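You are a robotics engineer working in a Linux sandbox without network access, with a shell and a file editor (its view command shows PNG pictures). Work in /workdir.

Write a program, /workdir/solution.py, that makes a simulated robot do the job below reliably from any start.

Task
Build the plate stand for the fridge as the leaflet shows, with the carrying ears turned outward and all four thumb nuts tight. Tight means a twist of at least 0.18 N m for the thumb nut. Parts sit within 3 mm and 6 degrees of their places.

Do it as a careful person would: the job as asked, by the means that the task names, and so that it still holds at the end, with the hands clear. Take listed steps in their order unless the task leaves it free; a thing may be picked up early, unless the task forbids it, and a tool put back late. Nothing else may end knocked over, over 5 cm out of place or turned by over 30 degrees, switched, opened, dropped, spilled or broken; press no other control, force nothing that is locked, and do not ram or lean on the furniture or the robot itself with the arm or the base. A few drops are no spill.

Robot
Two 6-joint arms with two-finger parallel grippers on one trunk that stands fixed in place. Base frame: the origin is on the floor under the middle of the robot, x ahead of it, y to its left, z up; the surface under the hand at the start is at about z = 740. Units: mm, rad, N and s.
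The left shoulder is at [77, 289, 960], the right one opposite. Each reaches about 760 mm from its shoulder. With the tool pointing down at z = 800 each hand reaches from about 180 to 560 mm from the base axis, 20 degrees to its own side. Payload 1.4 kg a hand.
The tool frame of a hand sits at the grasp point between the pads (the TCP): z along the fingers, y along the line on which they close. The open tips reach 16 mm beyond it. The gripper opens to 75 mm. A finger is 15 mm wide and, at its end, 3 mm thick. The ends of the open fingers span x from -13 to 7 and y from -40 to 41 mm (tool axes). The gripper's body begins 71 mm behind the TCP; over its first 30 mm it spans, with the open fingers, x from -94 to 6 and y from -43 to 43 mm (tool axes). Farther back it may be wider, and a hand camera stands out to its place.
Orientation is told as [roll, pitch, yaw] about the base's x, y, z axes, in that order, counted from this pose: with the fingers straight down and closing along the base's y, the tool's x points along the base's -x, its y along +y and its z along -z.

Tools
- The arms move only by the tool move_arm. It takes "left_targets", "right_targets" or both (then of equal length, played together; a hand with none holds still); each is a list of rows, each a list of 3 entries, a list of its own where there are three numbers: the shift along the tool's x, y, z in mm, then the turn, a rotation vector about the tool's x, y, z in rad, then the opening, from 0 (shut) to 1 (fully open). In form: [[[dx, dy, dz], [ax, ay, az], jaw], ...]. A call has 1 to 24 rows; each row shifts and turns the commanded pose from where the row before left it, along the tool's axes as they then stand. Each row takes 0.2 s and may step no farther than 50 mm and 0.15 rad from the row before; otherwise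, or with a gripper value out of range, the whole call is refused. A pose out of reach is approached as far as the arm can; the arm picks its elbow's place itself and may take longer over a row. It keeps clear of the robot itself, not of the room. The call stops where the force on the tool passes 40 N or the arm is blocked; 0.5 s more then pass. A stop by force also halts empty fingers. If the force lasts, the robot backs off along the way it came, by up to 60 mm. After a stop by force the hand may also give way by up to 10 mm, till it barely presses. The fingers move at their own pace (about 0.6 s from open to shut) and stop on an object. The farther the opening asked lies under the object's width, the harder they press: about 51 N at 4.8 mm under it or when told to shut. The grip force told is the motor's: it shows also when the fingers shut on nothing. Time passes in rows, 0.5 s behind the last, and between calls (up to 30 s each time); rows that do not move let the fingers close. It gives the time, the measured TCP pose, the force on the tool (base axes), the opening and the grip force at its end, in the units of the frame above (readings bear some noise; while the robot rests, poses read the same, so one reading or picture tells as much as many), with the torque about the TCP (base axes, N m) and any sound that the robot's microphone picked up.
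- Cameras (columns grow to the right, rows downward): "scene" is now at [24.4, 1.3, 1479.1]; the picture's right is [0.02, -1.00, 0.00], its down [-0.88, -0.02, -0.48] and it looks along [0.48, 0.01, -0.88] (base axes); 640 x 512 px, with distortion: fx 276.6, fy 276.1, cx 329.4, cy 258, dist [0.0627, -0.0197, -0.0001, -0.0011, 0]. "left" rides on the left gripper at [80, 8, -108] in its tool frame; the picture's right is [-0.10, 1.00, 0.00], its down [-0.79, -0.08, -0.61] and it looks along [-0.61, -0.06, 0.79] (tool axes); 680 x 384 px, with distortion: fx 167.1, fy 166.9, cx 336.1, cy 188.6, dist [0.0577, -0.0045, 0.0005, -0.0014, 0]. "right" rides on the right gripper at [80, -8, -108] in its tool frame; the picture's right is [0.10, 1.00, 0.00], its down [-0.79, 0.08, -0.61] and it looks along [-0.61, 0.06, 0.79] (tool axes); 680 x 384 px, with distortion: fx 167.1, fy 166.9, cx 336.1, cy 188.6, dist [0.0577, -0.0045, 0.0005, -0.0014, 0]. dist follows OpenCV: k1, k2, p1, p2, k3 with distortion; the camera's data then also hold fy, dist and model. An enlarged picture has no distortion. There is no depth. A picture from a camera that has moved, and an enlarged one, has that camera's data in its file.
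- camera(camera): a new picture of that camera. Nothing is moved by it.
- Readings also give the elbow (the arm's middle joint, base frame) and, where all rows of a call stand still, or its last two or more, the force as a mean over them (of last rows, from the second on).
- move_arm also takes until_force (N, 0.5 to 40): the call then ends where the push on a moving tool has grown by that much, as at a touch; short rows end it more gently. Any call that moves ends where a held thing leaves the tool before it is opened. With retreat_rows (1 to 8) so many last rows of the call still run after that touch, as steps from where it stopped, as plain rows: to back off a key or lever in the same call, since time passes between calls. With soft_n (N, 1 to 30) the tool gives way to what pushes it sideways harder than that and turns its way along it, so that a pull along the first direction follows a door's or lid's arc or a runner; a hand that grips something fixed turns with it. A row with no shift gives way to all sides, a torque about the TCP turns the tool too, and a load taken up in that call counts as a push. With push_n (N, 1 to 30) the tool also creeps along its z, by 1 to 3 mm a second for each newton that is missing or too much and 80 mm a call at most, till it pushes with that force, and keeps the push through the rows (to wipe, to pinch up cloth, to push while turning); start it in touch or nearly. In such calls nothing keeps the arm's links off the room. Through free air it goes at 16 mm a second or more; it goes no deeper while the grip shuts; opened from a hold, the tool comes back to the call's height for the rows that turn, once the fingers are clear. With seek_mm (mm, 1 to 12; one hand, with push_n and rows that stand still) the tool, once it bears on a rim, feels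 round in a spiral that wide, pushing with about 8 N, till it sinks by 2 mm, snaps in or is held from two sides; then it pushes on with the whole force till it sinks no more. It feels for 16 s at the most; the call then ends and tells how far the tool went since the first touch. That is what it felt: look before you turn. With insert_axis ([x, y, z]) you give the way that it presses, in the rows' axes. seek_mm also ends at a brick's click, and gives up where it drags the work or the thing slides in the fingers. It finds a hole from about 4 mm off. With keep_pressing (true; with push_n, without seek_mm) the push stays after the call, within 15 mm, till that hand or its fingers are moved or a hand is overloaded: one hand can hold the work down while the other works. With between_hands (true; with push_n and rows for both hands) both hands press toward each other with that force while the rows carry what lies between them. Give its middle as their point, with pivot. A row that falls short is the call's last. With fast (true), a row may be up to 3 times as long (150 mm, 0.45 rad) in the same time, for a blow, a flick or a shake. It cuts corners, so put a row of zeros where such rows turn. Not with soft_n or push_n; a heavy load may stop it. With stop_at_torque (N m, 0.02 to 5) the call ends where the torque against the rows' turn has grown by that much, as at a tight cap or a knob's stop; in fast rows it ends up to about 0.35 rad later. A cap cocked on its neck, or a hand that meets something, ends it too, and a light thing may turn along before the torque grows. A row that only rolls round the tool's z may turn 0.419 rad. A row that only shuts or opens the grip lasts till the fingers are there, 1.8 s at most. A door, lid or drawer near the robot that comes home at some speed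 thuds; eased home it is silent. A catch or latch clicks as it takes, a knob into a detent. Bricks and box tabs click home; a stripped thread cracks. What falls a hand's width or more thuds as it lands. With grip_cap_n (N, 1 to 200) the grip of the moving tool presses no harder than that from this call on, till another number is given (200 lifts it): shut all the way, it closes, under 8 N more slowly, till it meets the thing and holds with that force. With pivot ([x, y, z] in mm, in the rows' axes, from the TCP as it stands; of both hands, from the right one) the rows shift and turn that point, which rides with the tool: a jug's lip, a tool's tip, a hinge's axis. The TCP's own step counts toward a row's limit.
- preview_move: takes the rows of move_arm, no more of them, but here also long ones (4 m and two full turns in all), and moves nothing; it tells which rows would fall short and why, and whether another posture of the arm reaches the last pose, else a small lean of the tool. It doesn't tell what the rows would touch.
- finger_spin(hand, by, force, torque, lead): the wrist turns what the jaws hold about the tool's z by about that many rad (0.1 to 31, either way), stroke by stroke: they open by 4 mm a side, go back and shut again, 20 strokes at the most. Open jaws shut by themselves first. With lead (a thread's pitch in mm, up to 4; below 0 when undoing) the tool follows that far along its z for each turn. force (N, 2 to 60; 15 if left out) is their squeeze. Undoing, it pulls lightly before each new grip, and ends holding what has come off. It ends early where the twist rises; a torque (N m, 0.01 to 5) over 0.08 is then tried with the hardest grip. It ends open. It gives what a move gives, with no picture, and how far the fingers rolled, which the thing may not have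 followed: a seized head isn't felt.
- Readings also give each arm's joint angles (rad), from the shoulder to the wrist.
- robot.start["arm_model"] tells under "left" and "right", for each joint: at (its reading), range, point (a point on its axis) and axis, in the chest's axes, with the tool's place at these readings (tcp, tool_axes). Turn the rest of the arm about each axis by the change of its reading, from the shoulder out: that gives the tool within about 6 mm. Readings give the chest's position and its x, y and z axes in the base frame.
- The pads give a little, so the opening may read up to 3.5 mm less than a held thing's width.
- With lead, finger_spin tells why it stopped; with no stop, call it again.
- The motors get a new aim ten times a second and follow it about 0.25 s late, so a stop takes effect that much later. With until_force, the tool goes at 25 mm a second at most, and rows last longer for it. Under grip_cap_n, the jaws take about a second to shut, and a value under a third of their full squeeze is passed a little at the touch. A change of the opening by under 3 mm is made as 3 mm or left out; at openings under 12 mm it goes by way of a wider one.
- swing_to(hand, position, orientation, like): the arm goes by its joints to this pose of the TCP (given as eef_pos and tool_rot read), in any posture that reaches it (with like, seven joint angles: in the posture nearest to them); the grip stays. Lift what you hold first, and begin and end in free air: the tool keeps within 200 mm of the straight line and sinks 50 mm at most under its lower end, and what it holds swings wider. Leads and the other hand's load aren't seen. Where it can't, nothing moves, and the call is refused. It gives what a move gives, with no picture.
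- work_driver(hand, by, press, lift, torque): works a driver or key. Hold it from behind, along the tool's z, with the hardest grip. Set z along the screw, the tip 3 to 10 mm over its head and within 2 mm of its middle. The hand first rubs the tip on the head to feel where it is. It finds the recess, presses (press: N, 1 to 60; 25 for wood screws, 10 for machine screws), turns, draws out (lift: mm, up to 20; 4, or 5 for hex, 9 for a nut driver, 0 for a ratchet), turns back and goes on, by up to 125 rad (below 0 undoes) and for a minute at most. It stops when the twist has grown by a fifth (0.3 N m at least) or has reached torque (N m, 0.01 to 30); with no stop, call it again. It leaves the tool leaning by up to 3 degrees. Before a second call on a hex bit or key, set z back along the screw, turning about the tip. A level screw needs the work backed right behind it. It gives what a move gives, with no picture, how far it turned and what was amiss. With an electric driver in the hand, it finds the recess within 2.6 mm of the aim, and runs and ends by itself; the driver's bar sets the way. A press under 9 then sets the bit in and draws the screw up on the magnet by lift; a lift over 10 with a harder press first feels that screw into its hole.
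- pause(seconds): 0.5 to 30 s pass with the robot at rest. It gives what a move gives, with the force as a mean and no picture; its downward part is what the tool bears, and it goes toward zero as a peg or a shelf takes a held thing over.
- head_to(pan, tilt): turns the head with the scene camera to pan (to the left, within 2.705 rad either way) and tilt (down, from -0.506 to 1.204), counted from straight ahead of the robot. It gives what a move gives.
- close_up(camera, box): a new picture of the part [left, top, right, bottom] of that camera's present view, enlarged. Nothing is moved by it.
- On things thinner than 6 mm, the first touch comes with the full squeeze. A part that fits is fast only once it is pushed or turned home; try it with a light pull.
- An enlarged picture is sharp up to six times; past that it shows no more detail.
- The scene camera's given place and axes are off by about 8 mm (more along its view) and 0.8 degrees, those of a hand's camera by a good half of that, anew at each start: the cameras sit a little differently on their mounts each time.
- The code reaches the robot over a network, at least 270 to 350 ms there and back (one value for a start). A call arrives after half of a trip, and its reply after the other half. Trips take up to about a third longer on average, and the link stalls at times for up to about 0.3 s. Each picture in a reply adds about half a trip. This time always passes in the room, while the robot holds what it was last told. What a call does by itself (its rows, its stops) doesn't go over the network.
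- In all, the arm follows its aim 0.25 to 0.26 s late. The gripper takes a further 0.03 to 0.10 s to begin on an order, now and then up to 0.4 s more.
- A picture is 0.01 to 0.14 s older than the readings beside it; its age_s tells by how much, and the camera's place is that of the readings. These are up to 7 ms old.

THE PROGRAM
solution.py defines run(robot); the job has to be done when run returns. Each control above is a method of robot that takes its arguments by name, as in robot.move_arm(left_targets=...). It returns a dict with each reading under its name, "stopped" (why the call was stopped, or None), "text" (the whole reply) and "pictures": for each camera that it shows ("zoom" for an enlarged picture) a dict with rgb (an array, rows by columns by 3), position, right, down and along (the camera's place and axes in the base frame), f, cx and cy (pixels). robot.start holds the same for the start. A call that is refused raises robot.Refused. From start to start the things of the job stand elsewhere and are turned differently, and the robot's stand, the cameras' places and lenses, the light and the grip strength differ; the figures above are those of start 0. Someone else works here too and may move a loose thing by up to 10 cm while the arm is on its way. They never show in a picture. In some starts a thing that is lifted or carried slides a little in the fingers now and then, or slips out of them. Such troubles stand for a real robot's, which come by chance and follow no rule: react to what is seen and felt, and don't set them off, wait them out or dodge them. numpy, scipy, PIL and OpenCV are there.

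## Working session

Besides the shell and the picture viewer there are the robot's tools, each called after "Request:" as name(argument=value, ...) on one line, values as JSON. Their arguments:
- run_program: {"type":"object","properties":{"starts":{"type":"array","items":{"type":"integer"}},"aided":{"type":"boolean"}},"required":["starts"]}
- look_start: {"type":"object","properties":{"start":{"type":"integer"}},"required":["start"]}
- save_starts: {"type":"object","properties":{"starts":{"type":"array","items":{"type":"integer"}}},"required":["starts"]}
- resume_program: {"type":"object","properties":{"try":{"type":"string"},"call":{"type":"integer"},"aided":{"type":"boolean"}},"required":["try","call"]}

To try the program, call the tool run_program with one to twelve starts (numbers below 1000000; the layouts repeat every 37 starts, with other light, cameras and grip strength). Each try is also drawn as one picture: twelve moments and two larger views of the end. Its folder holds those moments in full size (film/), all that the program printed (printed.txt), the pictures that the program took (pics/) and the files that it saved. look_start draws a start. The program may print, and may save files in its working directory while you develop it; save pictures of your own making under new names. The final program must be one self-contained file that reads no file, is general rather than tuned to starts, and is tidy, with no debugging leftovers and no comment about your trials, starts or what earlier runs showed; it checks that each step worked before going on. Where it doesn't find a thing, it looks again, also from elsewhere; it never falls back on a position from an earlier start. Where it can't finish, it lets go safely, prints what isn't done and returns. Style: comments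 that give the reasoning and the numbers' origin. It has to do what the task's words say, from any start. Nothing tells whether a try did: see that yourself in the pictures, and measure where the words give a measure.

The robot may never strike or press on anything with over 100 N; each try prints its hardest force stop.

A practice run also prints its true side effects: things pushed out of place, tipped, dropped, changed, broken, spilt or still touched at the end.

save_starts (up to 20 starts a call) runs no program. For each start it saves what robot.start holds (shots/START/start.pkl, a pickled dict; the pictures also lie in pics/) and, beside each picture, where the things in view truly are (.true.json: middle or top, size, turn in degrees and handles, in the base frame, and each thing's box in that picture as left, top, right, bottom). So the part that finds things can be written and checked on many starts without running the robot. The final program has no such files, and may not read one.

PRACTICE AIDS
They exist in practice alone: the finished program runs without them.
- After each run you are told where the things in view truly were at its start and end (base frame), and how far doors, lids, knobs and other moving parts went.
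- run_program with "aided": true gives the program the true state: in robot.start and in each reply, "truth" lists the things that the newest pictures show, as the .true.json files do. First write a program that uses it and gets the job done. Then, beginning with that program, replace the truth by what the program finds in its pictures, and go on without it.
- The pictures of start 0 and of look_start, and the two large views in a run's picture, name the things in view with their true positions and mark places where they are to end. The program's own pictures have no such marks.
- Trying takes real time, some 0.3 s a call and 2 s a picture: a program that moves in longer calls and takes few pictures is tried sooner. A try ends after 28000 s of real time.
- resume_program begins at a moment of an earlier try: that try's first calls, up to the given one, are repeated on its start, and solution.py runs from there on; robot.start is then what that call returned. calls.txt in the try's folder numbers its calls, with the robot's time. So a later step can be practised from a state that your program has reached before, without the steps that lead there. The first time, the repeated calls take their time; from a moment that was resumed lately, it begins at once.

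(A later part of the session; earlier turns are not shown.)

```bash
cd /workdir && wc -l p/*.py && cat p/10_geometry.py p/20_shapes.py
```

```text
   142 p/10_geometry.py
   260 p/20_shapes.py
   263 p/30_vision.py
   244 p/40_survey.py
   121 p/50_calibration.py
   236 p/60_arms.py
   508 p/70_planning.py
   646 p/80_job.py
  2420 total
"""Builds the plate stand: ring, short sleeves, bars, long sleeves, bars, ears, thumb nuts.

Parts are found by fitting their outlines in the pictures. A small planner picks arm and grip
for each of them, with a stop to change the grip where no single one will do. Just over its
place, the part and the stand are measured in the same hand picture, so that the arm's own
errors drop out. Units are mm, rad and N; a pose is a 4 x 4 matrix.
"""
import copy
import itertools
import re

import cv2
import numpy as np
from scipy.ndimage import label
from scipy.sparse.csgraph import dijkstra
from scipy.spatial import ConvexHull, cKDTree
from scipy.spatial.transform import Rotation

# ---------------------------------------------------------------------------------- geometry

TABLE = 740.0
SIDES = {"left": 1.0, "right": -1.0}
UP = np.array([0.0, 0.0, 1.0])
DOWN = np.diag([-1.0, 1.0, -1.0, 1.0])  # the tool with its fingers straight down
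norm = np.linalg.norm


def unit(v):
    return np.asarray(v, float) / norm(v, axis=-1, keepdims=True)


def shift(x=0.0, y=0.0, z=0.0):
    T = np.eye(4)
    T[:3, 3] = x, y, z
    return T


def turn(axis, angle):
    """Turn about coordinate axis 0, 1 or 2; an array of angles gives an array of poses."""
    angle = np.asarray(angle, float)
    T = np.tile(np.eye(4), angle.shape + (1, 1))
    i, j = (axis + 1) % 3, (axis + 2) % 3
    T[..., i, i] = T[..., j, j] = np.cos(angle)
    T[..., j, i] = np.sin(angle)
    T[..., i, j] = -np.sin(angle)
    return T


def inv(T):
    out = T.copy()
    out[..., :3, :3] = np.swapaxes(T[..., :3, :3], -1, -2)
    out[..., :3, 3] = -(out[..., :3, :3] @ T[..., :3, 3:])[..., 0]
    return out


def put(T, points):
    """Points (n, 3) moved by one pose or by each of an array of poses."""
    moved = np.asarray(points, float) @ np.swapaxes(T[..., :3, :3], -1, -2)
    return moved + (T[..., None, :3, 3] if moved.ndim > 1 else T[:3, 3])


def twist(x):
    """Pose from a shift x[:3] and a rotation vector x[3:]."""
    T = shift(*x[:3])
    T[:3, :3] = cv2.Rodrigues(np.array(x[3:], float))[0]
    return T


def untwist(T):
    return np.r_[T[:3, 3], Rotation.from_matrix(T[:3, :3]).as_rotvec()]


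def angle_between(A, B):
    return norm(untwist(inv(A) @ B)[3:])


def tilt_of(T):
    return np.arccos(np.clip(T[2, 2], -1, 1))


def yaw_of(T):
    return np.arctan2(T[1, 0], T[0, 0])


def upright(T):
    return shift(*T[:3, 3]) @ turn(2, yaw_of(T))


def around(count):
    return np.arange(count) * 2 * np.pi / count


# -------------------------------------------------------------------------------- kinematics
# Link lengths and joint ranges are those of robot.start["arm_model"], in closed form.

LOW = np.array([-2.583, -1.536, 0.035, -1.536, 0.035, -2.059])
HIGH = np.array([3.019, 2.059, 3.054, 1.536, 3.107, 2.059])
UPPER_ARM, FOREARM, WRIST_LINK = 264.0, np.hypot(245, 60), 74.05
STRAIGHT = np.arctan2(60, 245)  # the elbow's reading when the arm is stretched
TCP = np.array([44.0, 0.0, 166.3])  # from the wrist point, in tool axes
FLANGE = turn(1, np.pi / 2) @ shift(*TCP)


def links(sign, q):
    """Frames of the elbow, the wrist's pitch joint, the wrist point and the tool."""
    q = np.moveaxis(q, -1, 0)
    shoulder = shift(60, 300 * sign, 960) @ turn(2, -sign * q[0]) @ shift(20) @ turn(1, q[1])
    elbow = shoulder @ shift(z=UPPER_ARM) @ turn(1, q[2] - np.pi / 2)
    pitch = elbow @ shift(245, 0, 60) @ turn(1, q[3])
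    wrist = pitch @ shift(WRIST_LINK)
    tool = wrist @ turn(2, sign * (q[4] - np.pi / 2)) @ turn(0, -sign * q[5]) @ FLANGE
    return elbow, pitch, wrist, tool


def forward(sign, q):
    return links(sign, q)[3]


def inverse(sign, T):
    """Joint angles (elbow up) for one tool pose or an array of them; NaN where out of reach."""
    w = T[..., :3, 3] - T[..., :3, :3] @ TCP - [60, 300 * sign, 960]
    azimuth = np.arctan2(w[..., 1], w[..., 0])
    L = turn(2, -azimuth) @ T
    lean = np.arcsin(np.clip(L[..., 1, 2], -1, 1))
    pitch = np.arctan2(-L[..., 2, 2], L[..., 0, 2])
    M = turn(2, -lean) @ turn(1, -pitch) @ L
    x = np.hypot(w[..., 0], w[..., 1]) - 20 - WRIST_LINK * np.cos(pitch)
    h = w[..., 2] + WRIST_LINK * np.sin(pitch)
    c = (x * x + h * h - UPPER_ARM ** 2 - FOREARM ** 2) / (2 * UPPER_ARM * FOREARM)
    bend = np.arccos(np.where(abs(c) < 1, c, np.nan))
    lift = np.arctan2(x, h) - np.arctan2(FOREARM * np.sin(bend), UPPER_ARM + FOREARM * np.cos(bend))
    elbow = bend + STRAIGHT
    return np.stack([-sign * azimuth, lift, elbow, pitch - lift - elbow + np.pi / 2,
                     np.pi / 2 + sign * lean, -sign * np.arctan2(M[..., 2, 1], M[..., 1, 1])], -1)


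def slack(q):
    """How far a posture keeps from the joints' ends and from a stretched elbow (rad)."""
    ends = np.minimum(q - LOW, HIGH - q).min(-1)
    return np.nan_to_num(np.minimum(ends, (q[..., 2] - STRAIGHT - 0.25) / 2), nan=-1)


# ------------------------------------------------------------------------------------ shapes
# A body is a list of boxes and tubes. Each tells its edges as seen from an eye (points,
# tangents), what it hides, spots where its colour shows, and a core of balls for collisions.

def circle(centre, radius, step):
    a = around(max(10, int(2 * np.pi * radius / step)))
    out = np.column_stack([np.cos(a), np.sin(a), 0 * a])
    return np.add(centre, radius * out), np.cross(UP, out), out


def spread(lo, hi, step):
    """The middles of pieces about one step long from lo to hi."""
    n = max(1, int((hi - lo) / step))
    return lo + (np.arange(n) + 0.5) * (hi - lo) / n


class Hull:
    """The convex solid round some corners."""

    def __init__(self, corners):
        self.corners = np.array(corners, float)
        self.planes = np.unique(ConvexHull(self.corners).equations.round(6), axis=0)

    def hides(self, eye, points, grow):
        rate = (points - eye) @ self.planes[:, :3].T
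        t = (grow - self.planes @ np.r_[eye, 1]) / np.where(abs(rate) < 1e-9, 1e-9, rate)
        return np.where(rate <= -1e-9, t, 0).max(1).clip(0) < np.where(rate > -1e-9, t, 1).min(1).clip(None, 1)


class Box(Hull):
    def __init__(self, lo, hi, colour="", holes=()):
        super().__init__(list(itertools.product(*zip(lo, hi))))
        self.lo, self.hi, self.colour, self.holes = np.array(lo, float), np.array(hi, float), colour, holes
        self.ball = r = (self.hi - self.lo).min() / 2
        rows = [np.linspace(a + r, b - r, 1 + int(np.ceil((b - a - 2 * r) / max(2 * r, 9)))) for a, b in zip(lo, hi)]
        self.core = np.array(list(itertools.product(*rows)))
        self.spots = np.array(list(itertools.product(*[spread(a, b, 13) for a, b in zip(lo, hi)])))

    def edges(self, eye, step):
        for a in range(3):
            b, c = (a + 1) % 3, (a + 2) % 3
            along = spread(self.lo[a], self.hi[a], step)
            for (vb, sb), (vc, sc) in itertools.product(*[((self.lo[k], -1), (self.hi[k], 1)) for k in (b, c)]):
                if (eye[b] - vb) * sb > 0 or (eye[c] - vc) * sc > 0:
                    points = np.empty((len(along), 3))
                    points[:, a], points[:, b], points[:, c] = along, vb, vc
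                    yield points, np.tile(np.eye(3)[a], (len(along), 1))
        for x, y, r in self.holes:
            yield circle((x, y, self.hi[2] if eye[2] > self.hi[2] else self.lo[2]), r, step / 2)[:2]


class Tube:
    """Upright round thing. `rims` names the ends (-1 foot, 1 top) that show as an edge."""

    def __init__(self, z0, z1, radius, bore=0.0, colour="", at=(0, 0), rims=(-1, 1), chamfer=0.0):
        self.at, self.z0, self.z1, self.radius, self.bore = np.array(at, float), z0, z1, radius, bore
        self.colour, self.rims, self.chamfer, self.mouth = colour, rims, chamfer, bore + chamfer
        self.corners = np.vstack([circle((*at, z), radius, radius / 3)[0] for z in (z0, z1)])
        if radius < 10:
            self.ball = radius
            ends = min(radius / 2, (z1 - z0) / 2)
            heights = np.linspace(z0 + ends, z1 - ends, 1 + int((z1 - z0) / max(radius, 7)))
            self.core = np.array([(*at, z) for z in heights])
        else:
            self.ball = min(radius - bore, z1 - z0) / 2
            heights = np.unique([z0 + self.ball, z1 - self.ball])
            self.core = np.vstack([circle((*at, z), radius - self.ball, 9)[0] for z in heights])
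        # From above, the middle is the dark bore; so the spots lie in the wall.
        wall = (radius + bore) / 2
        self.spots = np.vstack([circle((*at, z), wall, 13)[0] for z in spread(z0, z1, 13)])

    def edges(self, eye, step):
        away = eye[:2] - self.at
        if norm(away) > self.radius:
            z = spread(self.z0, self.z1, step)
            for a in np.arctan2(away[1], away[0]) + np.arccos(self.radius / norm(away)) * np.array([1, -1]):
                side = self.at + self.radius * np.array([np.cos(a), np.sin(a)])
                yield np.column_stack([np.tile(side, (len(z), 1)), z]), np.tile(UP, (len(z), 1))
        for end in self.rims:
            z = self.z1 if end > 0 else self.z0
            points, tangents, out = circle((*self.at, z), self.radius, min(step, self.radius / 3))
            facing = (eye[2] - z) * end > 0
            seen = facing | (((eye - points) * out).sum(1) > 0)
            yield points[seen], tangents[seen]
            if self.bore and facing:
                yield circle((*self.at, z), self.mouth, min(step, self.bore / 3))[:2]
            if self.chamfer and facing:
                # The bore's near end, and what shows of its far end through that.
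                near, far = (z - end * depth for depth in (self.chamfer, self.z1 - self.z0 - self.chamfer))
                yield circle((*self.at, near), self.bore, min(step, self.bore / 3))[:2]
                points, tangents, _ = circle((*self.at, far), self.bore, min(step, self.bore / 3))
                seen = norm((eye + (points - eye) * (near - eye[2]) / (far - eye[2]))[:, :2] - self.at, axis=1) < self.bore
                yield points[seen], tangents[seen]

    def hides(self, eye, points, grow):
        ray, e = points - eye, eye[:2] - self.at
        a, b = (ray[:, :2] ** 2).sum(1) + 1e-12, ray[:, :2] @ e

        def inside(r):
            w = np.sqrt(np.maximum(b * b - a * (e @ e - r * r), 0))
            return (-b - w) / a, (-b + w) / a

        dz = np.where(abs(ray[:, 2]) < 1e-9, 1e-9, ray[:, 2])
        ta, tb = (self.z0 - grow - eye[2]) / dz, (self.z1 + grow - eye[2]) / dz
        t0, t1 = inside(self.radius + grow)
        t0, t1 = np.maximum(t0, np.minimum(ta, tb)).clip(0), np.minimum(t1, np.maximum(ta, tb)).clip(None, 1)
        if not self.bore:
            return t0 < t1
        u0, u1 = inside(self.mouth - grow)
        return (t0 < t1) & ~((u0 <= t0) & (u1 >= t1))


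def hidden(eye, points, things, grow):
    """Which points are behind any of the things [(body, pose)], each grown by so many mm."""
    out = np.zeros(len(points), bool)
    for body, X in things:
        back = inv(X)
        own_eye, own_points = put(back, eye), put(back, points)
        for solid in body:
            out |= solid.hides(own_eye, own_points, grow)
    return out


def balls(body, X):
    """The core of a body at pose X as rows of x, y, z, radius."""
    return np.vstack([np.column_stack([put(X, s.core), np.full(len(s.core), s.ball)]) for s in body])


# The hand in tool axes. Tip and body sizes are given with the robot; the fingers' flare and
# the camera on its stalk were measured in pictures of the hand. A finger's y counts from its
# inner face.
TIP = 16.0
FINGER = [Hull([(x, y, z) for z, back, thick in rows for x in (back, 7) for y in (0, thick)])
          for rows in (((TIP, -7, 3), (-10, -22, 9)), ((-10, -22, 9), (-35, -52, 20)),
                       ((-35, -52, 20), (-52, -94, 29), (-62, -94, 29)))]
PALM = [Box((-94, -43, -105), (6, 43, -62)), Box((-75, -31, -150), (-13, 31, -105)),
        Box((-13, -16, -126), (76, 16, -112)), Box((71, -22, -135), (104, 22, -102))]
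PLATE = Box((-300, -420, 860), (157, 420, 893))  # the robot's mounting plate, in the base frame
MIRROR = np.diag([1.0, -1.0, 1.0, 1.0])


def hand_at(T, opening):
    """The hand as a list of (body, pose)."""
    return [(PALM[:2], T), (FINGER, T @ shift(y=opening / 2)), (FINGER, T @ MIRROR @ shift(y=opening / 2))]


# ------------------------------------------------------------------------------------- parts
# All sizes were measured in enlarged pictures. A part's origin is the middle of its underside
# as it sits in the stand; the stand's is on the table under the middle of the board.

class Grip:
    """A way to hold a part: the tool's pose in the part's frame, and the width that is held.

    The pads' middle, 7 mm short of the tips, comes to `point`. `pitch` tips the tool about the
    closing line (above 0: the camera goes down). `side` (180: from below) and `lean` turn it
    about the part's x; the jaws take the lean out again as they shut, so `held` is the tool's
    pose from then on. Only a `final` grip can put the part in its place. A part that rights
    itself may be put down `settle` degrees aslant; `release` is its pose then, counted from
    that in which it comes to rest.
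    """

    def __init__(self, point, width, pitch=0, lean=0, side=0, flip=False, cost=0.0, final=True, settle=0):
        self.pose, self.held = (shift(*point) @ turn(2, np.pi * flip) @ turn(0, np.radians(side + a))
                                @ turn(1, -np.radians(pitch)) @ DOWN @ shift(z=7 - TIP) for a in (lean, 0))
        self.release = shift(*point) @ shift(z=abs(settle) / 10) @ turn(1, np.radians(settle)) @ inv(shift(*point))
        self.width, self.final = width, final and not side
        self.cost = cost + (pitch / 45) ** 2 + abs(lean) / 5

    def as_held(self, hold):
        """This grip as it has turned out."""
        grip = copy.copy(self)
        grip.pose = grip.held = hold
        return grip


class Kind:
    """A kind of part. `same` lists turns that change nothing, `rests` how it may lie."""

    def __init__(self, name, body, same, rests, grips, holes=((0, 0),)):
        self.name, self.body, self.same, self.rests, self.grips = name, body, np.array(same), rests, grips
        self.holes = np.array([(x, y, 0.0) for x, y in holes])
        self.corners = np.vstack([s.corners for s in body])
        self.middle = (self.corners.min(0) + self.corners.max(0)) / 2
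        self.size = norm(self.corners - self.middle, axis=1).max()
        self.round = len(self.same) > 2

    def centre(self, X):
        return put(X, self.middle)

    def bottom(self, X):
        return put(X, self.corners)[:, 2].min()

    def resting(self, R, xy, floor):
        """The pose with turn R that has its middle over xy and its lowest point on the floor."""
        return shift(*(xy[:2] - self.centre(R)[:2]), floor - self.bottom(R)) @ R


def tipped(axis, degrees, count):
    return list(turn(2, around(count)) @ turn(axis, np.radians(degrees)))


def sleeve(name, length, colour):
    over = shift(z=length) @ turn(1, np.pi)
    grips = [Grip((0, 0, z), 18, pitch, cost=cost) for z, cost in ((length - 15, 0), (length / 2, 0.5))
             for pitch in (-25, -12, 0, 15, 28, 40, 50, 60, 75, 90)]
    return Kind(name, [Tube(0, length, 9, 4.5, colour, chamfer=1.2)], [*turn(2, around(24)), *(turn(2, around(24)) @ over)],
                [np.eye(4)] + tipped(1, 90, 24)[:12], grips)


ROD_X, ROD_Y, ROD_TOP, BOARD_TOP, BOSS_TOP = 120.0, 45.0, 192.0, 18.0, 23.0
RODS = [(x * ROD_X, y * ROD_Y) for x in (1, -1) for y in (1, -1)]
HOLE = 4.8  # radius of the holes in bars and ears

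# Board and boss have rounded edges, which show 2 mm lower than their tops.
STAND = Kind("base", [Box((-134.7, -74.6, 4.2), (134.7, 74.6, BOARD_TOP - 2), "pine"),
                      Tube(BOARD_TOP - 2, BOSS_TOP - 1.8, 50.8, 0, "grey", rims=(1,))]
             + [Tube(*size, at=rod, rims=rims) for rod in RODS
                for size, rims in (((BOARD_TOP, ROD_TOP - 1, 3.9), ()), ((ROD_TOP - 1, ROD_TOP, 3.1), (1,)))],
             turn(2, around(2)), tipped(0, 0, 72)[:36], [])
RING = Kind("ring", [Tube(0, 14, 60, 52, "green")], [*turn(2, around(24)), *(turn(2, around(24)) @ shift(z=14) @ turn(1, np.pi))],
            [np.eye(4)], [Grip((0, 56, 14), 8, pitch, flip=flip) for flip in (0, 1) for pitch in (0, 15)])
SHORT = sleeve("short sleeve", 58, "white")
LONG = sleeve("long sleeve", 78, "black")
BAR = Kind("bar", [Box((-135, -12, 0), (135, 12, 10), "wood", [(x, 0, HOLE) for x in (ROD_X, -ROD_X)]),
                   Box((-55, -7, 10), (55, 7, 11), "green")],
           turn(2, around(2)), tipped(0, 0, 60)[:30] + tipped(0, 180, 60)[:30] + tipped(0, 90, 60),
           [Grip((x, 0, 8.5), 24, pitch, lean, cost=abs(x) / 50, final=abs(x) < 60)
            for x in (0, 20, -20, 55, -55, 95, -95) for pitch in (-25, -12, 0, 12, 25, 42)
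            for lean in ((0, 7, -7, 14, -14) if abs(x) != 20 else (0,))]
           + [Grip((x, y, z), width, pitch, lean, side, cost=abs(x) / 100) for x in (65, -65, 95, -95) for pitch in (-25, 0, 20, 42)
              for y, z, width, side, leans in ((0, 1.5, 24, 180, (0, 10, -10)), (-5, 5, 10, 90, (0,)), (5, 5, 10, -90, (0,))) for lean in leans],
           [(ROD_X, 0), (-ROD_X, 0)])
EAR = Kind("ear", [Box((-57, -12, 0), (57, 12, 4), "green", [(x, 0, HOLE) for x in (ROD_Y, -ROD_Y)]),
                   Box((-24, 12, 0), (24, 28.3, 4), "green"), Box((-24, 28.3, 0), (24, 32, 15.5), "green")],
           [np.eye(4)], tipped(0, 0, 36) + tipped(0, 164, 36),
           [Grip((x, 10, z), 44, pitch, side=side, flip=flip, cost=abs(x) / 24) for flip in (0, 1) for pitch in (-20, 0, 15, 28, 40)
            for x, z, side in ((0, 6, 0), (12, 6, 0), (-12, 6, 0), (14, -3, 180), (-14, -3, 180))],
           [(ROD_Y, 0), (-ROD_Y, 0)])
NUT = Kind("thumb nut", [Tube(5.3, 15, 13.5, 4.35, "steel"), Tube(0, 5.3, 7.5, 4.35, "steel", rims=(-1,))],
           turn(2, around(24)),
           [np.eye(4), turn(1, np.pi)] + [R for tilt, n in ((22, 8), (45, 12), (68, 16), (90, 16)) for R in tipped(1, tilt, n)],
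           # It falls back on its hub from up to 38 degrees, as its weight lies 9.6 mm over a foot 7.5 mm in radius.
           [Grip((0, 0, 11), 27, pitch, final=pitch == 0, settle=np.clip(0.45 * pitch, -20, 20))
            for pitch in (0, -15, 15, -30, 30, -45, 45, -60, 60, -75, 75, -90, 90)]
           + [Grip((0, 0, 7), 27, pitch, side=180) for pitch in range(-75, 76, 25)])
KIT = {RING: 1, SHORT: 4, BAR: 4, LONG: 4, EAR: 2, NUT: 4}

# The leaflet's steps 2 to 8: the kind of part, and its places in the stand's frame. Each layer
# lies on the one before. An ear's lip is on its +y side, which has to point away from the middle.
LOWER_BARS = BOARD_TOP + 58
UPPER_BARS = LOWER_BARS + 10 + 78
STEPS = [(RING, [shift(z=BOARD_TOP)]),
         (SHORT, [shift(*rod, BOARD_TOP) for rod in RODS]),
         (BAR, [shift(0, y, LOWER_BARS) for y in (ROD_Y, -ROD_Y)]),
         (LONG, [shift(*rod, LOWER_BARS + 10) for rod in RODS]),
         (BAR, [shift(0, y, UPPER_BARS) for y in (ROD_Y, -ROD_Y)]),
         (EAR, [shift(end * ROD_X, 0, UPPER_BARS + 10) @ turn(2, -end * np.pi / 2) for end in (1, -1)]),
         (NUT, [shift(*rod, UPPER_BARS + 14) for rod in RODS])]
```

```bash
cd /workdir && cat p/60_arms.py
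```

```text
# -------------------------------------------------------------------------------------- arms

FULL = 75.0  # the gripper's widest opening


class Trouble(Exception):
    """A step didn't work. The job looks at the table again and goes on from what it sees."""


def read_pose(state, side):
    T = shift(*state[side + "_eef_pos"])
    T[:3, :3] = Rotation.from_euler("xyz", state[side + "_tool_rot"]).as_matrix() @ DOWN[:3, :3]
    return T


def eased(count):
    """Shares of a way for rows that start and end gently."""
    steps = np.r_[0.5, np.ones(max(0, int(np.ceil(count - 1.2)))), 0.5, 0.2]
    return np.cumsum(steps) / steps.sum()


class Arm:
    """One arm. Its postures are true joint angles: the readings plus the calibration's offsets.

    Friction lets a joint follow only when its command leads by some 10 mrad, and its weight makes
    it sag. So each command is set ahead by both, as learnt from where moves end. Since the joints
    stick and slip, the tool still ends about a millimetre off.
    """

    FRICTION = np.array([0.0055, 0.012, 0.012, 0.012, 0.010, 0.010])
    FINE = np.array([0.0005, 0.0005, 0.0005, 0.001, 0.001, 0.001])  # 0.2 mm at the tool

    def __init__(self, rig, side):
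        self.rig, self.side, self.sign = rig, side, SIDES[side]
        self.friction, self.sag, self.way = self.FRICTION.copy(), np.zeros(6), np.ones(6)
        self.aim, self.in_step = self.read, False  # the command, and whether it is exactly known
        self.jaw = FULL
        self.part = self.grip = self.hold = None  # what it holds, by which Grip, and the tool's pose in it
        self.way_out = None  # where the tool has to go, straight, before it is free to travel

    @property
    def read(self):
        # The pose is told more finely than the joints.
        q = np.delete(self.rig.state[self.side + "_joint angles"], 2)
        fine = inverse(self.sign, read_pose(self.rig.state, self.side))
        return fine if (abs(fine - q) < 0.005).all() else q

    @property
    def offsets(self):
        return self.rig.cal.part(self.side, 1)

    @property
    def q(self):
        return self.read + self.offsets

    @property
    def pose(self):
        return self.rig.cal.tool(self.side, self.read)

    @property
    def opening(self):
        return self.rig.state[self.side + "_opening"]

    @property
    def torque(self):
        """About the vertical, as it resists a clockwise turn (N m)."""
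        return self.rig.state[self.side + "_wrist_torque"][2]

    @property
    def load(self):
        """What it holds, as balls in the tool's frame."""
        return None if self.part is None else balls(self.part.kind.body, inv(self.hold))

    def solve(self, T):
        return inverse(self.sign, inv(self.rig.cal.foot(self.side)) @ T)

    def slack(self, q):
        return slack(q - self.offsets)

    def frames(self, q):
        foot = self.rig.cal.foot(self.side)
        return [foot @ frame for frame in links(self.sign, q)]

    def line(self, T, step=15.0):
        """Postures that take the tool straight to T, at most `step` mm a row."""
        here = self.pose
        way = untwist(inv(here) @ T)
        path = self.solve(np.array([here @ twist(s * way) for s in eased(max(norm(way[:3]), 200 * norm(way[3:])) / step)]))
        if np.isnan(path).any():
            raise Trouble(f"the {self.side} hand's way is out of reach")
        return path

    def sweep(self, postures):
        """Rows through the postures by the joints, at most 40 mm or 0.13 rad each."""
        path = []
        for a, b in zip([self.q, *postures], postures):
            T = forward(self.sign, a + np.linspace(0, 1, 9)[:, None] * (b - a))
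            steps = np.array([untwist(step) for step in inv(T[:-1]) @ T[1:]])
            count = 8 * max(norm(steps[:, :3], axis=1).max() / 40, norm(steps[:, 3:], axis=1).max() / 0.13)
            path.extend(a + eased(count)[:, None] * (b - a))

    def commands(self, path):
        """Commands for a path, each joint ahead by its lag; and which joints end it in a good slide."""
        out, at, run = [self.aim], self.read, np.zeros(6)
        for q in path - self.offsets:
            moving = abs(q - at) > self.FINE
            way = np.where(moving, np.sign(q - at), self.way)
            run = run * (way == self.way) + moving * abs(q - at)
            at, self.way = np.where(moving, q, at), way
            out.append(np.where(moving, q + self.sag + way * self.friction, out[-1]).clip(LOW, HIGH))
        return np.array(out), run > 0.01

    def has_strayed(self):
        """In free air, whether it lies farther from its command than friction allows."""
        return (abs(self.aim - self.read - self.sag) > self.friction + 0.012).any()

    def learn(self, sliding):
        surprise = sliding * np.clip(self.aim - self.read - self.sag - self.way * self.friction, -0.008, 0.008)
        self.sag += 0.35 * surprise
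        self.friction += 0.08 * self.way * surprise


class Rig:
    """The robot: its arms, its cameras and their calibration."""

    def __init__(self, robot):
        self.robot, self.state = robot, dict(robot.start)
        self.lenses = robot.start["pictures"]
        self.cal = Calibration({side: inv(read_pose(self.state, side)) @ frame_of(self.lenses[side]) for side in SIDES}, None)
        self.whites = {name: table_colour(picture["rgb"]) for name, picture in self.lenses.items()}
        self.arms = [Arm(self, side) for side in SIDES]

    def other(self, arm):
        return self.arms[arm is self.arms[0]]

    def call(self, tool, **arguments):
        reply = getattr(self.robot, tool)(**arguments)
        self.state.update(reply)
        return reply

    def get_in_step(self, arm):
        """Rows count from the last command. Where that isn't known, one absolute move sets it."""
        if not arm.in_step:
            aim = arm.read + arm.sag
            T = forward(arm.sign, aim)
            try:
                self.call("swing_to", hand=arm.side, position=T[:3, 3].tolist(), like=np.insert(aim, 2, 0).tolist(),
                          orientation=Rotation.from_matrix((T @ DOWN)[:3, :3]).as_euler("xyz").tolist())
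                arm.aim, arm.in_step = aim, True
            except self.robot.Refused:
                pass  # the lags make up for it till the next try

    def send(self, commands, jaws=None, **options):
        """Plays joint commands {arm: (n, 6)}, the present one first, as rows of move_arm.

        `jaws` are the openings on the way to each further command, if they change.
        """
        # Long steps are cut up, alike for both arms, to keep under 50 mm and 0.15 rad a row (if fast, 3 times that).
        pieces, stride = 1, 3 if options.get("fast") else 1
        for arm, c in commands.items():
            T = forward(arm.sign, c)
            steps = np.array([untwist(step) for step in inv(T[:-1]) @ T[1:]])
            pieces = np.maximum(pieces, np.maximum(norm(steps[:, :3], axis=1) / 47, norm(steps[:, 3:], axis=1) / 0.145) / stride)
        marks = np.r_[0, np.concatenate([i + np.arange(1, n + 1) / n for i, n in enumerate(np.ceil(pieces))])]
        commands = {arm: np.column_stack([np.interp(marks, range(len(c)), j) for j in c.T]) for arm, c in commands.items()}
        for first in range(0, len(marks) - 1, 24):
            for arm, c in commands.items():
                T = forward(arm.sign, c[first:first + 25])
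                options[arm.side + "_targets"] = rows = []
                for x, mark in zip(map(untwist, inv(T[:-1]) @ T[1:]), marks[first:]):
                    if jaws is not None:
                        arm.jaw = float(jaws[min(int(mark), len(jaws) - 1)])
                    rows.append([x[:3].tolist(), x[3:].tolist(), arm.jaw / FULL])
                arm.aim = c[first:first + 25][-1]
            stopped = self.call("move_arm", **options)["stopped"]
            if stopped:
                for arm in commands:
                    arm.aim, arm.in_step = arm.read, False
                raise Trouble(f"a move was stopped: {stopped}")

    def follow(self, paths, free=False, **options):
        """Moves arms along paths {arm: postures} of equal length; `free` says that they end in free air."""
        plans = {arm: arm.commands(path) for arm, path in paths.items()}
        self.send({arm: np.vstack([c, c[-1]]) for arm, (c, _) in plans.items()}, **options)
        for arm, (_, sliding) in plans.items():
            if free and arm.has_strayed():
                # The robot has changed a row, to keep clear of itself; the next rows would count from elsewhere.
                arm.in_step = False
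                self.get_in_step(arm)
                self.follow({arm: arm.sweep(paths[arm][-1:])})
            else:
                arm.learn(sliding & free)

    def set_jaws(self, openings, **options):
        for arm, opening in openings.items():
            arm.jaw = float(np.clip(opening, 0, FULL))
        self.send({arm: np.array([arm.aim] * 2) for arm in openings}, **options)

    def overview(self):
        """The table in three enlarged pictures of the head camera: x from 145 to 800, y to 700 either way."""
        lens = self.lenses["scene"]
        tiles = []
        for middle in (-0.56, 0, 0.56):
            box = lens["f"] * np.array([middle - 0.42, -0.27, middle + 0.42, 0.402]) + [lens["cx"], lens["cy"]] * 2
            tiles.append(self.snap("scene", box))
        if self.cal.head is None:
            self.cal.head = frame_of(tiles[0])
        return mosaic(tiles)

    def scene_view(self, picture):
        hands = [thing for arm in self.arms for thing in hand_at(arm.pose, arm.opening)]
        return View(picture, self.cal.camera("scene"), self.whites["scene"], [([PLATE], np.eye(4)), *hands])

    def snap(self, camera, box):
        """An enlarged picture of a box, which is pushed inside the camera's view if need be."""
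        size = np.array(self.lenses[camera]["rgb"].shape[1::-1])
        extent = np.minimum(np.subtract(box[2:], box[:2]), size)
        corner = np.clip(box[:2], 0, size - extent)
        return self.call("close_up", camera=camera, box=np.r_[corner, corner + extent].round(2).tolist())["pictures"]["zoom"]

    def hand_view(self, arm, picture):
        return View(picture, self.cal.camera(arm.side, arm.read), self.whites[arm.side], hand_at(arm.pose, arm.opening))

    def look(self, arm, points, narrowest=150):
        """An enlarged view, from a hand's camera, of as many of the points as it can show."""
        lens = self.lenses[arm.side]
        size = np.array(lens["rgb"].shape[1::-1])
        local = put(inv(self.cal.camera(arm.side, arm.read)), points)
        flat = (local[:, :2] / np.maximum(local[:, 2:], 10)).clip(-1.05, 1.05)
        half = max(narrowest / 2, ((np.ptp(flat, axis=0) * lens["f"] / 2 + 8) * size[0] / size).max()) * size / size[0]
        middle = (flat.min(0) + flat.max(0)) / 2
        middle = middle * (1 + lens["dist"][0] * middle @ middle) * lens["f"] + [lens["cx"], lens["cy"]]
        return self.hand_view(arm, self.snap(arm.side, np.r_[middle - half, middle + half]))
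```

```bash
cd /workdir && sed -n 1,330p p/80_job.py
```

```text
# --------------------------------------------------------------------------------------- job

PITCH = 1.25  # of the rods' M8 thread
HOVER = 5.0  # a part is lined up this far over the rod's end
STAND_POINTS = np.array([(1.12 * x, 1.65 * y, 0) for x, y in RODS] + [(x, y, ROD_TOP) for x, y in RODS])


def park_pose(arm):
    """Up and to the side, out of the head camera's view of the table."""
    return shift(330, 400 * arm.sign, 1170) @ turn(2, 0.3 * arm.sign) @ turn(1, -1.1) @ DOWN


class Job:
    def __init__(self, robot):
        self.rig = Rig(robot)
        self.cal, self.arms = self.rig.cal, self.rig.arms
        self.chart = None
        self.parts = []  # the loose ones
        self.seated = []  # (kind, pose in the stand's frame)
        self.started = None  # the place of a nut that is on its rod, but not yet tight
        self.ghosts = []  # where a part seemed to be, but wasn't on a closer look
        self.searched = []  # the places at which a hand's camera has looked for missing parts

    # ---- what is where

    @property
    def group(self):
        return [(STAND.body, np.eye(4))] + [(kind.body, Y) for kind, Y in self.seated]

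    @property
    def wanted(self):
        """How many parts of each kind must lie about."""
        gone = [kind for kind, _ in self.seated] + [arm.part.kind for arm in self.arms if arm.part]
        return {kind: count - gone.count(kind) for kind, count in KIT.items()}

    def stand_things(self):
        return [(body, self.cal.stand() @ Y) for body, Y in self.group]

    def loose(self, without=None):
        return [part.thing for part in self.parts if part is not without]

    def room(self, arm=None, without=None):
        other = arm and self.rig.other(arm)
        return Room(self.chart, self.stand_things() + self.loose(without) + (self.in_hand(other) if arm else []), other)

    def in_hand(self, arm):
        return [(arm.part.kind.body, arm.pose @ inv(arm.hold))] if arm.part else []

    def take_in_stand(self, name, q, view, fit):
        if not self.cal.saw_stand(name, q, view.camera, fit):
            self.cal.move_stand(fit.X)
            self.cal.saw_stand(name, q, view.camera, fit)

    def survey(self):
        """Parks the arms and finds the stand and the loose parts with the head camera."""
        for arm in self.arms:
            self.park(arm)
        picture = self.rig.overview()
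        view = self.rig.scene_view(picture)
        fit = view.fit(self.group, self.cal.stand(), LEVEL, others=self.loose()) if self.chart else None
        if fit is None or fit.good < SURE:
            fit = max(filter(None, (fit, find_stand(view, self.group[1:]))), key=lambda f: f.good)
            if fit.good < LIKELY:
                raise Trouble("the base isn't to be seen")
            self.cal.move_stand(fit.X)
        self.take_in_stand("scene", None, view, fit)
        view = self.rig.scene_view(picture)
        self.chart = Chart(view, self.stand_things() + self.loose())
        more = {kind: count + (count > 0) * sum(g.kind is kind for g in self.ghosts) for kind, count in self.wanted.items()}
        found = search(view, self.chart, self.cal.stand(), self.stand_things(), more)
        # What a hand's camera has seen is known better, and may be hidden from the head.
        close = [part for part in self.parts if part.close]
        self.keep(close + [part for part in found if not any(part.is_near(other) for other in self.ghosts + close)])
        self.chart = Chart(view, self.stand_things() + self.loose())

    def keep(self, parts):
        """Takes the first so many of each kind for the loose parts."""
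        self.parts = [part for kind, count in self.wanted.items() for part in [p for p in parts if p.kind is kind][:count]]

    def look_closer(self, target):
        """Finds the parts round a point anew, with a hand's camera from as nearly above as it can get."""
        options = []
        for arm, distance in itertools.product(self.arms, (220, 300, 400)):
            for T in viewpoints(self.room(), arm, target, distance)[1]:
                sight = unit(put(T @ self.cal.mounts[arm.side], np.zeros(3)) - target)
                options.append((np.arccos(sight[2]) + distance / 400 + angle_between(T, park_pose(arm)) / 8, arm, T))
        if not options:
            return
        _, arm, T = min(options, key=lambda option: option[0])
        self.go(arm, T, FULL)
        view = self.rig.look(arm, target + np.array([(x, y, 0) for x in (-110, 110) for y in (-110, 110)]), 200)
        afar = [p for p in self.parts if not view.inside(view.pixels(put(p.X, p.kind.corners))).mean() > 0.4]
        found = search(view, self.chart, self.cal.stand(), self.stand_things() + [p.thing for p in afar], self.wanted)
        found = [part for part in found if part.good > SEEN]
        for part in found:
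            part.close = True
        rest = [p for p in self.parts if not any(p.is_near(part) for part in found)]
        self.keep(found + sorted(rest, key=lambda p: (p not in afar, -p.good)))

    def hunt(self):
        """Looks closer at the next piece of the table; the mats and what is behind things first. False if none is left."""
        targets = np.array([(x, y, TABLE) for x in (290, 460, 630) for y in np.arange(-480, 481, 160)])
        hiding = np.array([p.centre for p in self.parts] + [self.cal.stand()[:3, 3]])
        odds = np.exp(-norm(targets[:, None] - hiding - (60, 0, 0), axis=2) / 120).sum(1) + self.chart.read(self.chart.mats, targets)
        for target in targets[np.argsort(-odds)]:
            if not any(norm(target - place) < 50 for place in self.searched):
                self.searched.append(target)
                self.look_closer(target)
                return True
        return False

    def see_stand(self, arm, view=None, also=()):
        """The stand's pose as a hand's camera sees it now."""
        view = view or self.rig.look(arm, put(self.cal.stand(), STAND_POINTS))
        others = [*also, *self.in_hand(arm), *hand_at(self.rig.other(arm).pose, self.rig.other(arm).opening)]
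        fit = find_stand_again(view, self.group[1:], self.cal.stand(), others)
        if fit.good < LIKELY:
            raise Trouble("the base isn't where it was")
        # The parts in it have play, so the last word goes to its board and rods.
        others += [(body, fit.X @ Y) for body, Y in self.group[1:]]
        fit = view.fit(self.group[:1], fit.X, (3, 3, 3, 0.01, 0.01, 0.01), others=others, widths=(3, 2, 2))
        self.take_in_stand(arm.side, arm.read, view, fit)
        moved = self.cal.camera(arm.side, arm.read) @ inv(view.camera)
        fit = view.fit(self.group[:1], fit.X, (1, 1, 1, 0.002, 0.002, 0.002), inv(moved) @ self.cal.stand(), others=others, widths=(2, 2))
        view.move(moved)
        return moved @ fit.X

    def see_part(self, arm, part):
        """Finds a loose part, and those next to it, anew in a hand's camera."""
        reach = part.centre + 30 * np.vstack([np.eye(3), -np.eye(3)])
        view = self.rig.look(arm, np.vstack([put(part.X, part.kind.corners), reach]), 120)
        near = [p for p in self.parts if p is not part and norm(p.centre - part.centre) < 70]
        for p in [*near, part]:
            others = self.stand_things() + self.loose(p)
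            X, good = find_again(view, p, others, thorough=p is part)
            if good > (SURE if p is not part else SEEN if p.kind is NUT else LIKELY):
                p.X, p.close = X, p is part
            elif p is part:
                self.parts.remove(part)
                self.ghosts.append(part)
                raise Trouble(f"the {part.kind.name} isn't where it was")

    def see_hold(self, arm):
        """Measures how a part sits in the fingers."""
        self.check_hold(arm)
        kind, tool = arm.part.kind, arm.pose
        view = self.rig.look(arm, put(tool @ inv(arm.hold), kind.corners), 130)
        fit = find_held(view, kind, tool, arm.hold)
        arm.hold = inv(fit.X) @ tool
        return fit

    def holds(self, arm):
        # The pads give, so a held thing may read up to 3.5 mm thin.
        return -4.5 < arm.opening - arm.grip.width < 3

    def check_hold(self, arm):
        if not self.holds(arm):
            name, arm.part = arm.part.kind.name, None
            raise Trouble(f"the {name} isn't in the hand as it should be")

    # ---- moves

    def go(self, arm, T, opening=None):
        """Takes a hand to T by a free way, once the other one is out of the way."""
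        other = self.rig.other(arm)
        if other.jaw > 0 or other.part:
            self.park(other)
        self.travel(arm, T, opening)

    def travel(self, arm, T, opening=None):
        self.rig.get_in_step(arm)
        if opening is not None:
            arm.jaw = min(opening, FULL)
        goal = arm.solve(T)
        postures = None if np.isnan(goal).any() else self.room(arm).route(arm, goal)
        if postures is None:
            raise Trouble(f"the {arm.side} hand has no free way")
        arm.way_out = None
        self.rig.follow({arm: arm.sweep(postures)}, free=True)
        arm.way_out = T

    def park(self, arm):
        if norm((arm.pose - park_pose(arm))[:3, 3]) > 40:
            self.travel(arm, park_pose(arm))

    def straight(self, arm, T, step=15.0, free=False):
        self.rig.follow({arm: arm.line(T, step)}, free)

    def approach(self, arm, T):
        """Goes straight to T in two moves; the first shows how the joints lag on this way."""
        near = T.copy()
        near[:3, 3] += 0.45 * (arm.pose - T)[:3, 3]
        self.straight(arm, near, free=True)
        self.straight(arm, T, 10)

    def begin(self):
        for arm in self.arms:
            self.rig.get_in_step(arm)
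            # The hands start over the rods. Tipping them outward as they rise keeps them in reach.
            T = turn(1, -0.4) @ arm.pose
            T[:3, 3] = arm.pose[:3, 3] + (30, 0, 50)
            self.rig.follow({arm: arm.sweep([arm.solve(T), arm.solve(park_pose(arm))])}, free=True)
        self.rig.call("head_to", pan=0.0, tilt=1.03)

    def calibrate(self, arm):
        """Shows a hand's camera the stand from four postures that differ as much as they can."""
        q, T = viewpoints(self.room(), arm, put(self.cal.stand(), (0, 0, 80)), 340)
        lens, chosen, pictures = self.rig.lenses[arm.side], [], []
        novelty = -norm(q - np.median(q, axis=0), axis=1)
        while len(chosen) < 4:
            chosen.append(novelty.argmax())
            novelty = norm((q[:, None] - q[chosen]) * [2, 2, 2, 1, 1, 0.5], axis=2).min(1)
        for k in sorted(chosen, key=lambda k: T[k, 2, 2]):
            self.go(arm, T[k], FULL)
            pictures.append(self.rig.snap(arm.side, lens["f"] * np.array([-1, -1, 1, 0.13]) + [lens["cx"], lens["cy"]] * 2))
            self.see_stand(arm, self.rig.hand_view(arm, pictures[-1]))
        self.cal.saw_fingertips(arm.side, pictures, arm.opening)

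    # ---- the base

    def bring_stand_near(self):
        """Carries the base to where every nut can be reached from straight above."""
        while farthest_rod(self.cal.stand()) > NUT_REACH + 5:
            here = self.cal.stand()
            for goal, blockers in itertools.islice(stand_goals(self.chart, self.parts, here), 30):
                plan = carry_plan(self.chart, [p.thing for p in self.parts if p not in blockers], self.group, self.arms, here, goal)
                if plan:
                    break
            else:
                raise Trouble("there is no way to bring the base into reach")
            # Next to the finished stand, a part may be out of any hand's way.
            built = [(STAND.body, goal)] + [(kind.body, goal @ Y) for kind, places in STEPS for Y in places]
            blockers += [p for p in self.parts if norm(p.centre - goal[:3, 3]) < 330 and p not in blockers
                         and not can_take(Room(self.chart, built), self.arms, p) and can_take(self.room(without=p), self.arms, p)]
            if blockers:
                self.set_aside(blockers[0], [(STAND.body, X) for X in carried(here, goal, 0, (0.5, 1))])
            else:
                self.carry_stand(goal, *plan)
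                self.survey()

    def carry_stand(self, goal, lift, holds):
        for arm, (hold, before, _) in holds.items():
            self.go(arm, self.cal.stand() @ before, 22)
            stand = self.see_stand(arm)
            self.approach(arm, stand @ hold)
            self.rig.set_jaws({arm: 0})
            if not 5 < arm.opening < 11:
                raise Trouble("a hand has missed its rod")
        here = self.cal.stand()
        rows = max(norm((goal - here)[:3, 3]), 130 * angle_between(here, goal)) / 9
        up = eased(lift / 8)
        way = np.array([*(shift(z=s * lift) @ here for s in up), *carried(here, goal, lift, eased(rows)),
                        *(shift(z=(1 - s) * lift) @ goal for s in up)])
        try:
            self.rig.follow({arm: arm.solve(way @ hold) for arm, (hold, _, _) in holds.items()})
        except Trouble:
            # Stopped on the way: it is set down where it is.
            poses = [arm.pose @ inv(hold) for arm, (hold, _, _) in holds.items()]
            x, y, z = np.mean(poses, axis=0)[:3, 3]
            goal = shift(x, y, TABLE) @ turn(2, yaw_of(sum(poses)))
            way = np.array([shift(z=(1 - s) * (z - TABLE)) @ goal for s in up])
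            self.rig.follow({arm: arm.solve(way @ hold) for arm, (hold, _, _) in holds.items()})
        finally:
            self.cal.move_stand(goal, 15)
            for arm, (_, _, after) in holds.items():
                arm.way_out = goal @ after
        self.rig.set_jaws({arm: 22 for arm in holds})
        for arm in holds:
            self.straight(arm, arm.way_out)
            self.travel(arm, park_pose(arm))

    # ---- parts

    def choose(self, kind, places):
        """The loose part of a kind that is easiest to bring to one of the places, the arm for it, and the way on."""
        options = []
        for part in self.parts:
            if part.kind is kind:
                room = self.room(without=part)
                options.append((part, room, {arm: takes(room, arm, part, kind.grips).cost for arm in self.arms}))
        options = [o for o in options if np.isfinite(list(o[2].values())).any()]
        options.sort(key=lambda o: np.min(list(o[2].values())) + 3 * (1 - o[0].good))
        best = np.inf, None
        for part, room, take in options:
            onward = Onward(room, self.arms, kind, self.cal.stand(), places)
            if min((take[arm] + onward.cost[arm]).min() for arm in self.arms) > Onward.EASY:
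                onward.allow_stops(self.shelves(kind))
            for arm in self.arms:
                if (take[arm] + onward.cost[arm]).min() < best[0]:
                    best = (take[arm] + onward.cost[arm]).min(), (part, arm, onward)
            if best[0] < Onward.EASY + Onward.STOP:
                break
        return best[1]

    def shelves(self, kind):
        """Places on the stand where a part can be put down for the other hand: for nuts, the upper bars."""
        bars = [Y for k, Y in self.seated if k is BAR and Y[2, 3] > LOWER_BARS + 10]
        return [Part(kind, self.cal.stand() @ Y @ shift(z=11)) for Y in bars if kind is NUT]

    def pick(self, arm, part, onward):
        """Takes a part by the grip that costs least, with `onward` counted in for each."""
        grips, tried = part.kind.grips, []
        for _ in range(5):
            take = takes(self.room(without=part), arm, part, grips, tried=tried)
            g = (take.cost + onward).argmin()
            if np.isinf(take.cost[g] + onward[g]):
                raise Trouble(f"the {part.kind.name} can't be taken as it lies")
            plan, opening = take[g], grips[g].width + 14
            if tried and apart(plan["before"], arm.pose) < 30:
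                break
            self.go(arm, plan["before"], opening)
            self.see_part(arm, part)
            tried.append(plan["tool"])
        else:
            raise Trouble(f"the {part.kind.name} looks different from each side")
        arm.jaw = opening
        part.failed.append(plan["tool"])
        part.close = False
        self.approach(arm, plan["tool"])
        self.rig.set_jaws({arm: 0})
        self.parts.remove(part)
        self.has_taken(arm, part, grips[g], plan["tool"])
        arm.way_out = shift(z=LIFT) @ plan["tool"]
        self.straight(arm, arm.way_out, 10)
        self.see_hold(arm)

    def has_taken(self, arm, part, grip, aimed):
        """Notes how a part is held: the jaws centre it and set it square, but leave the hand's other errors."""
        arm.part, arm.grip = part, grip
        arm.hold = grip.held @ twist(untwist(inv(aimed) @ arm.pose) * [1, 0, 1, 0, 1, 0])
```

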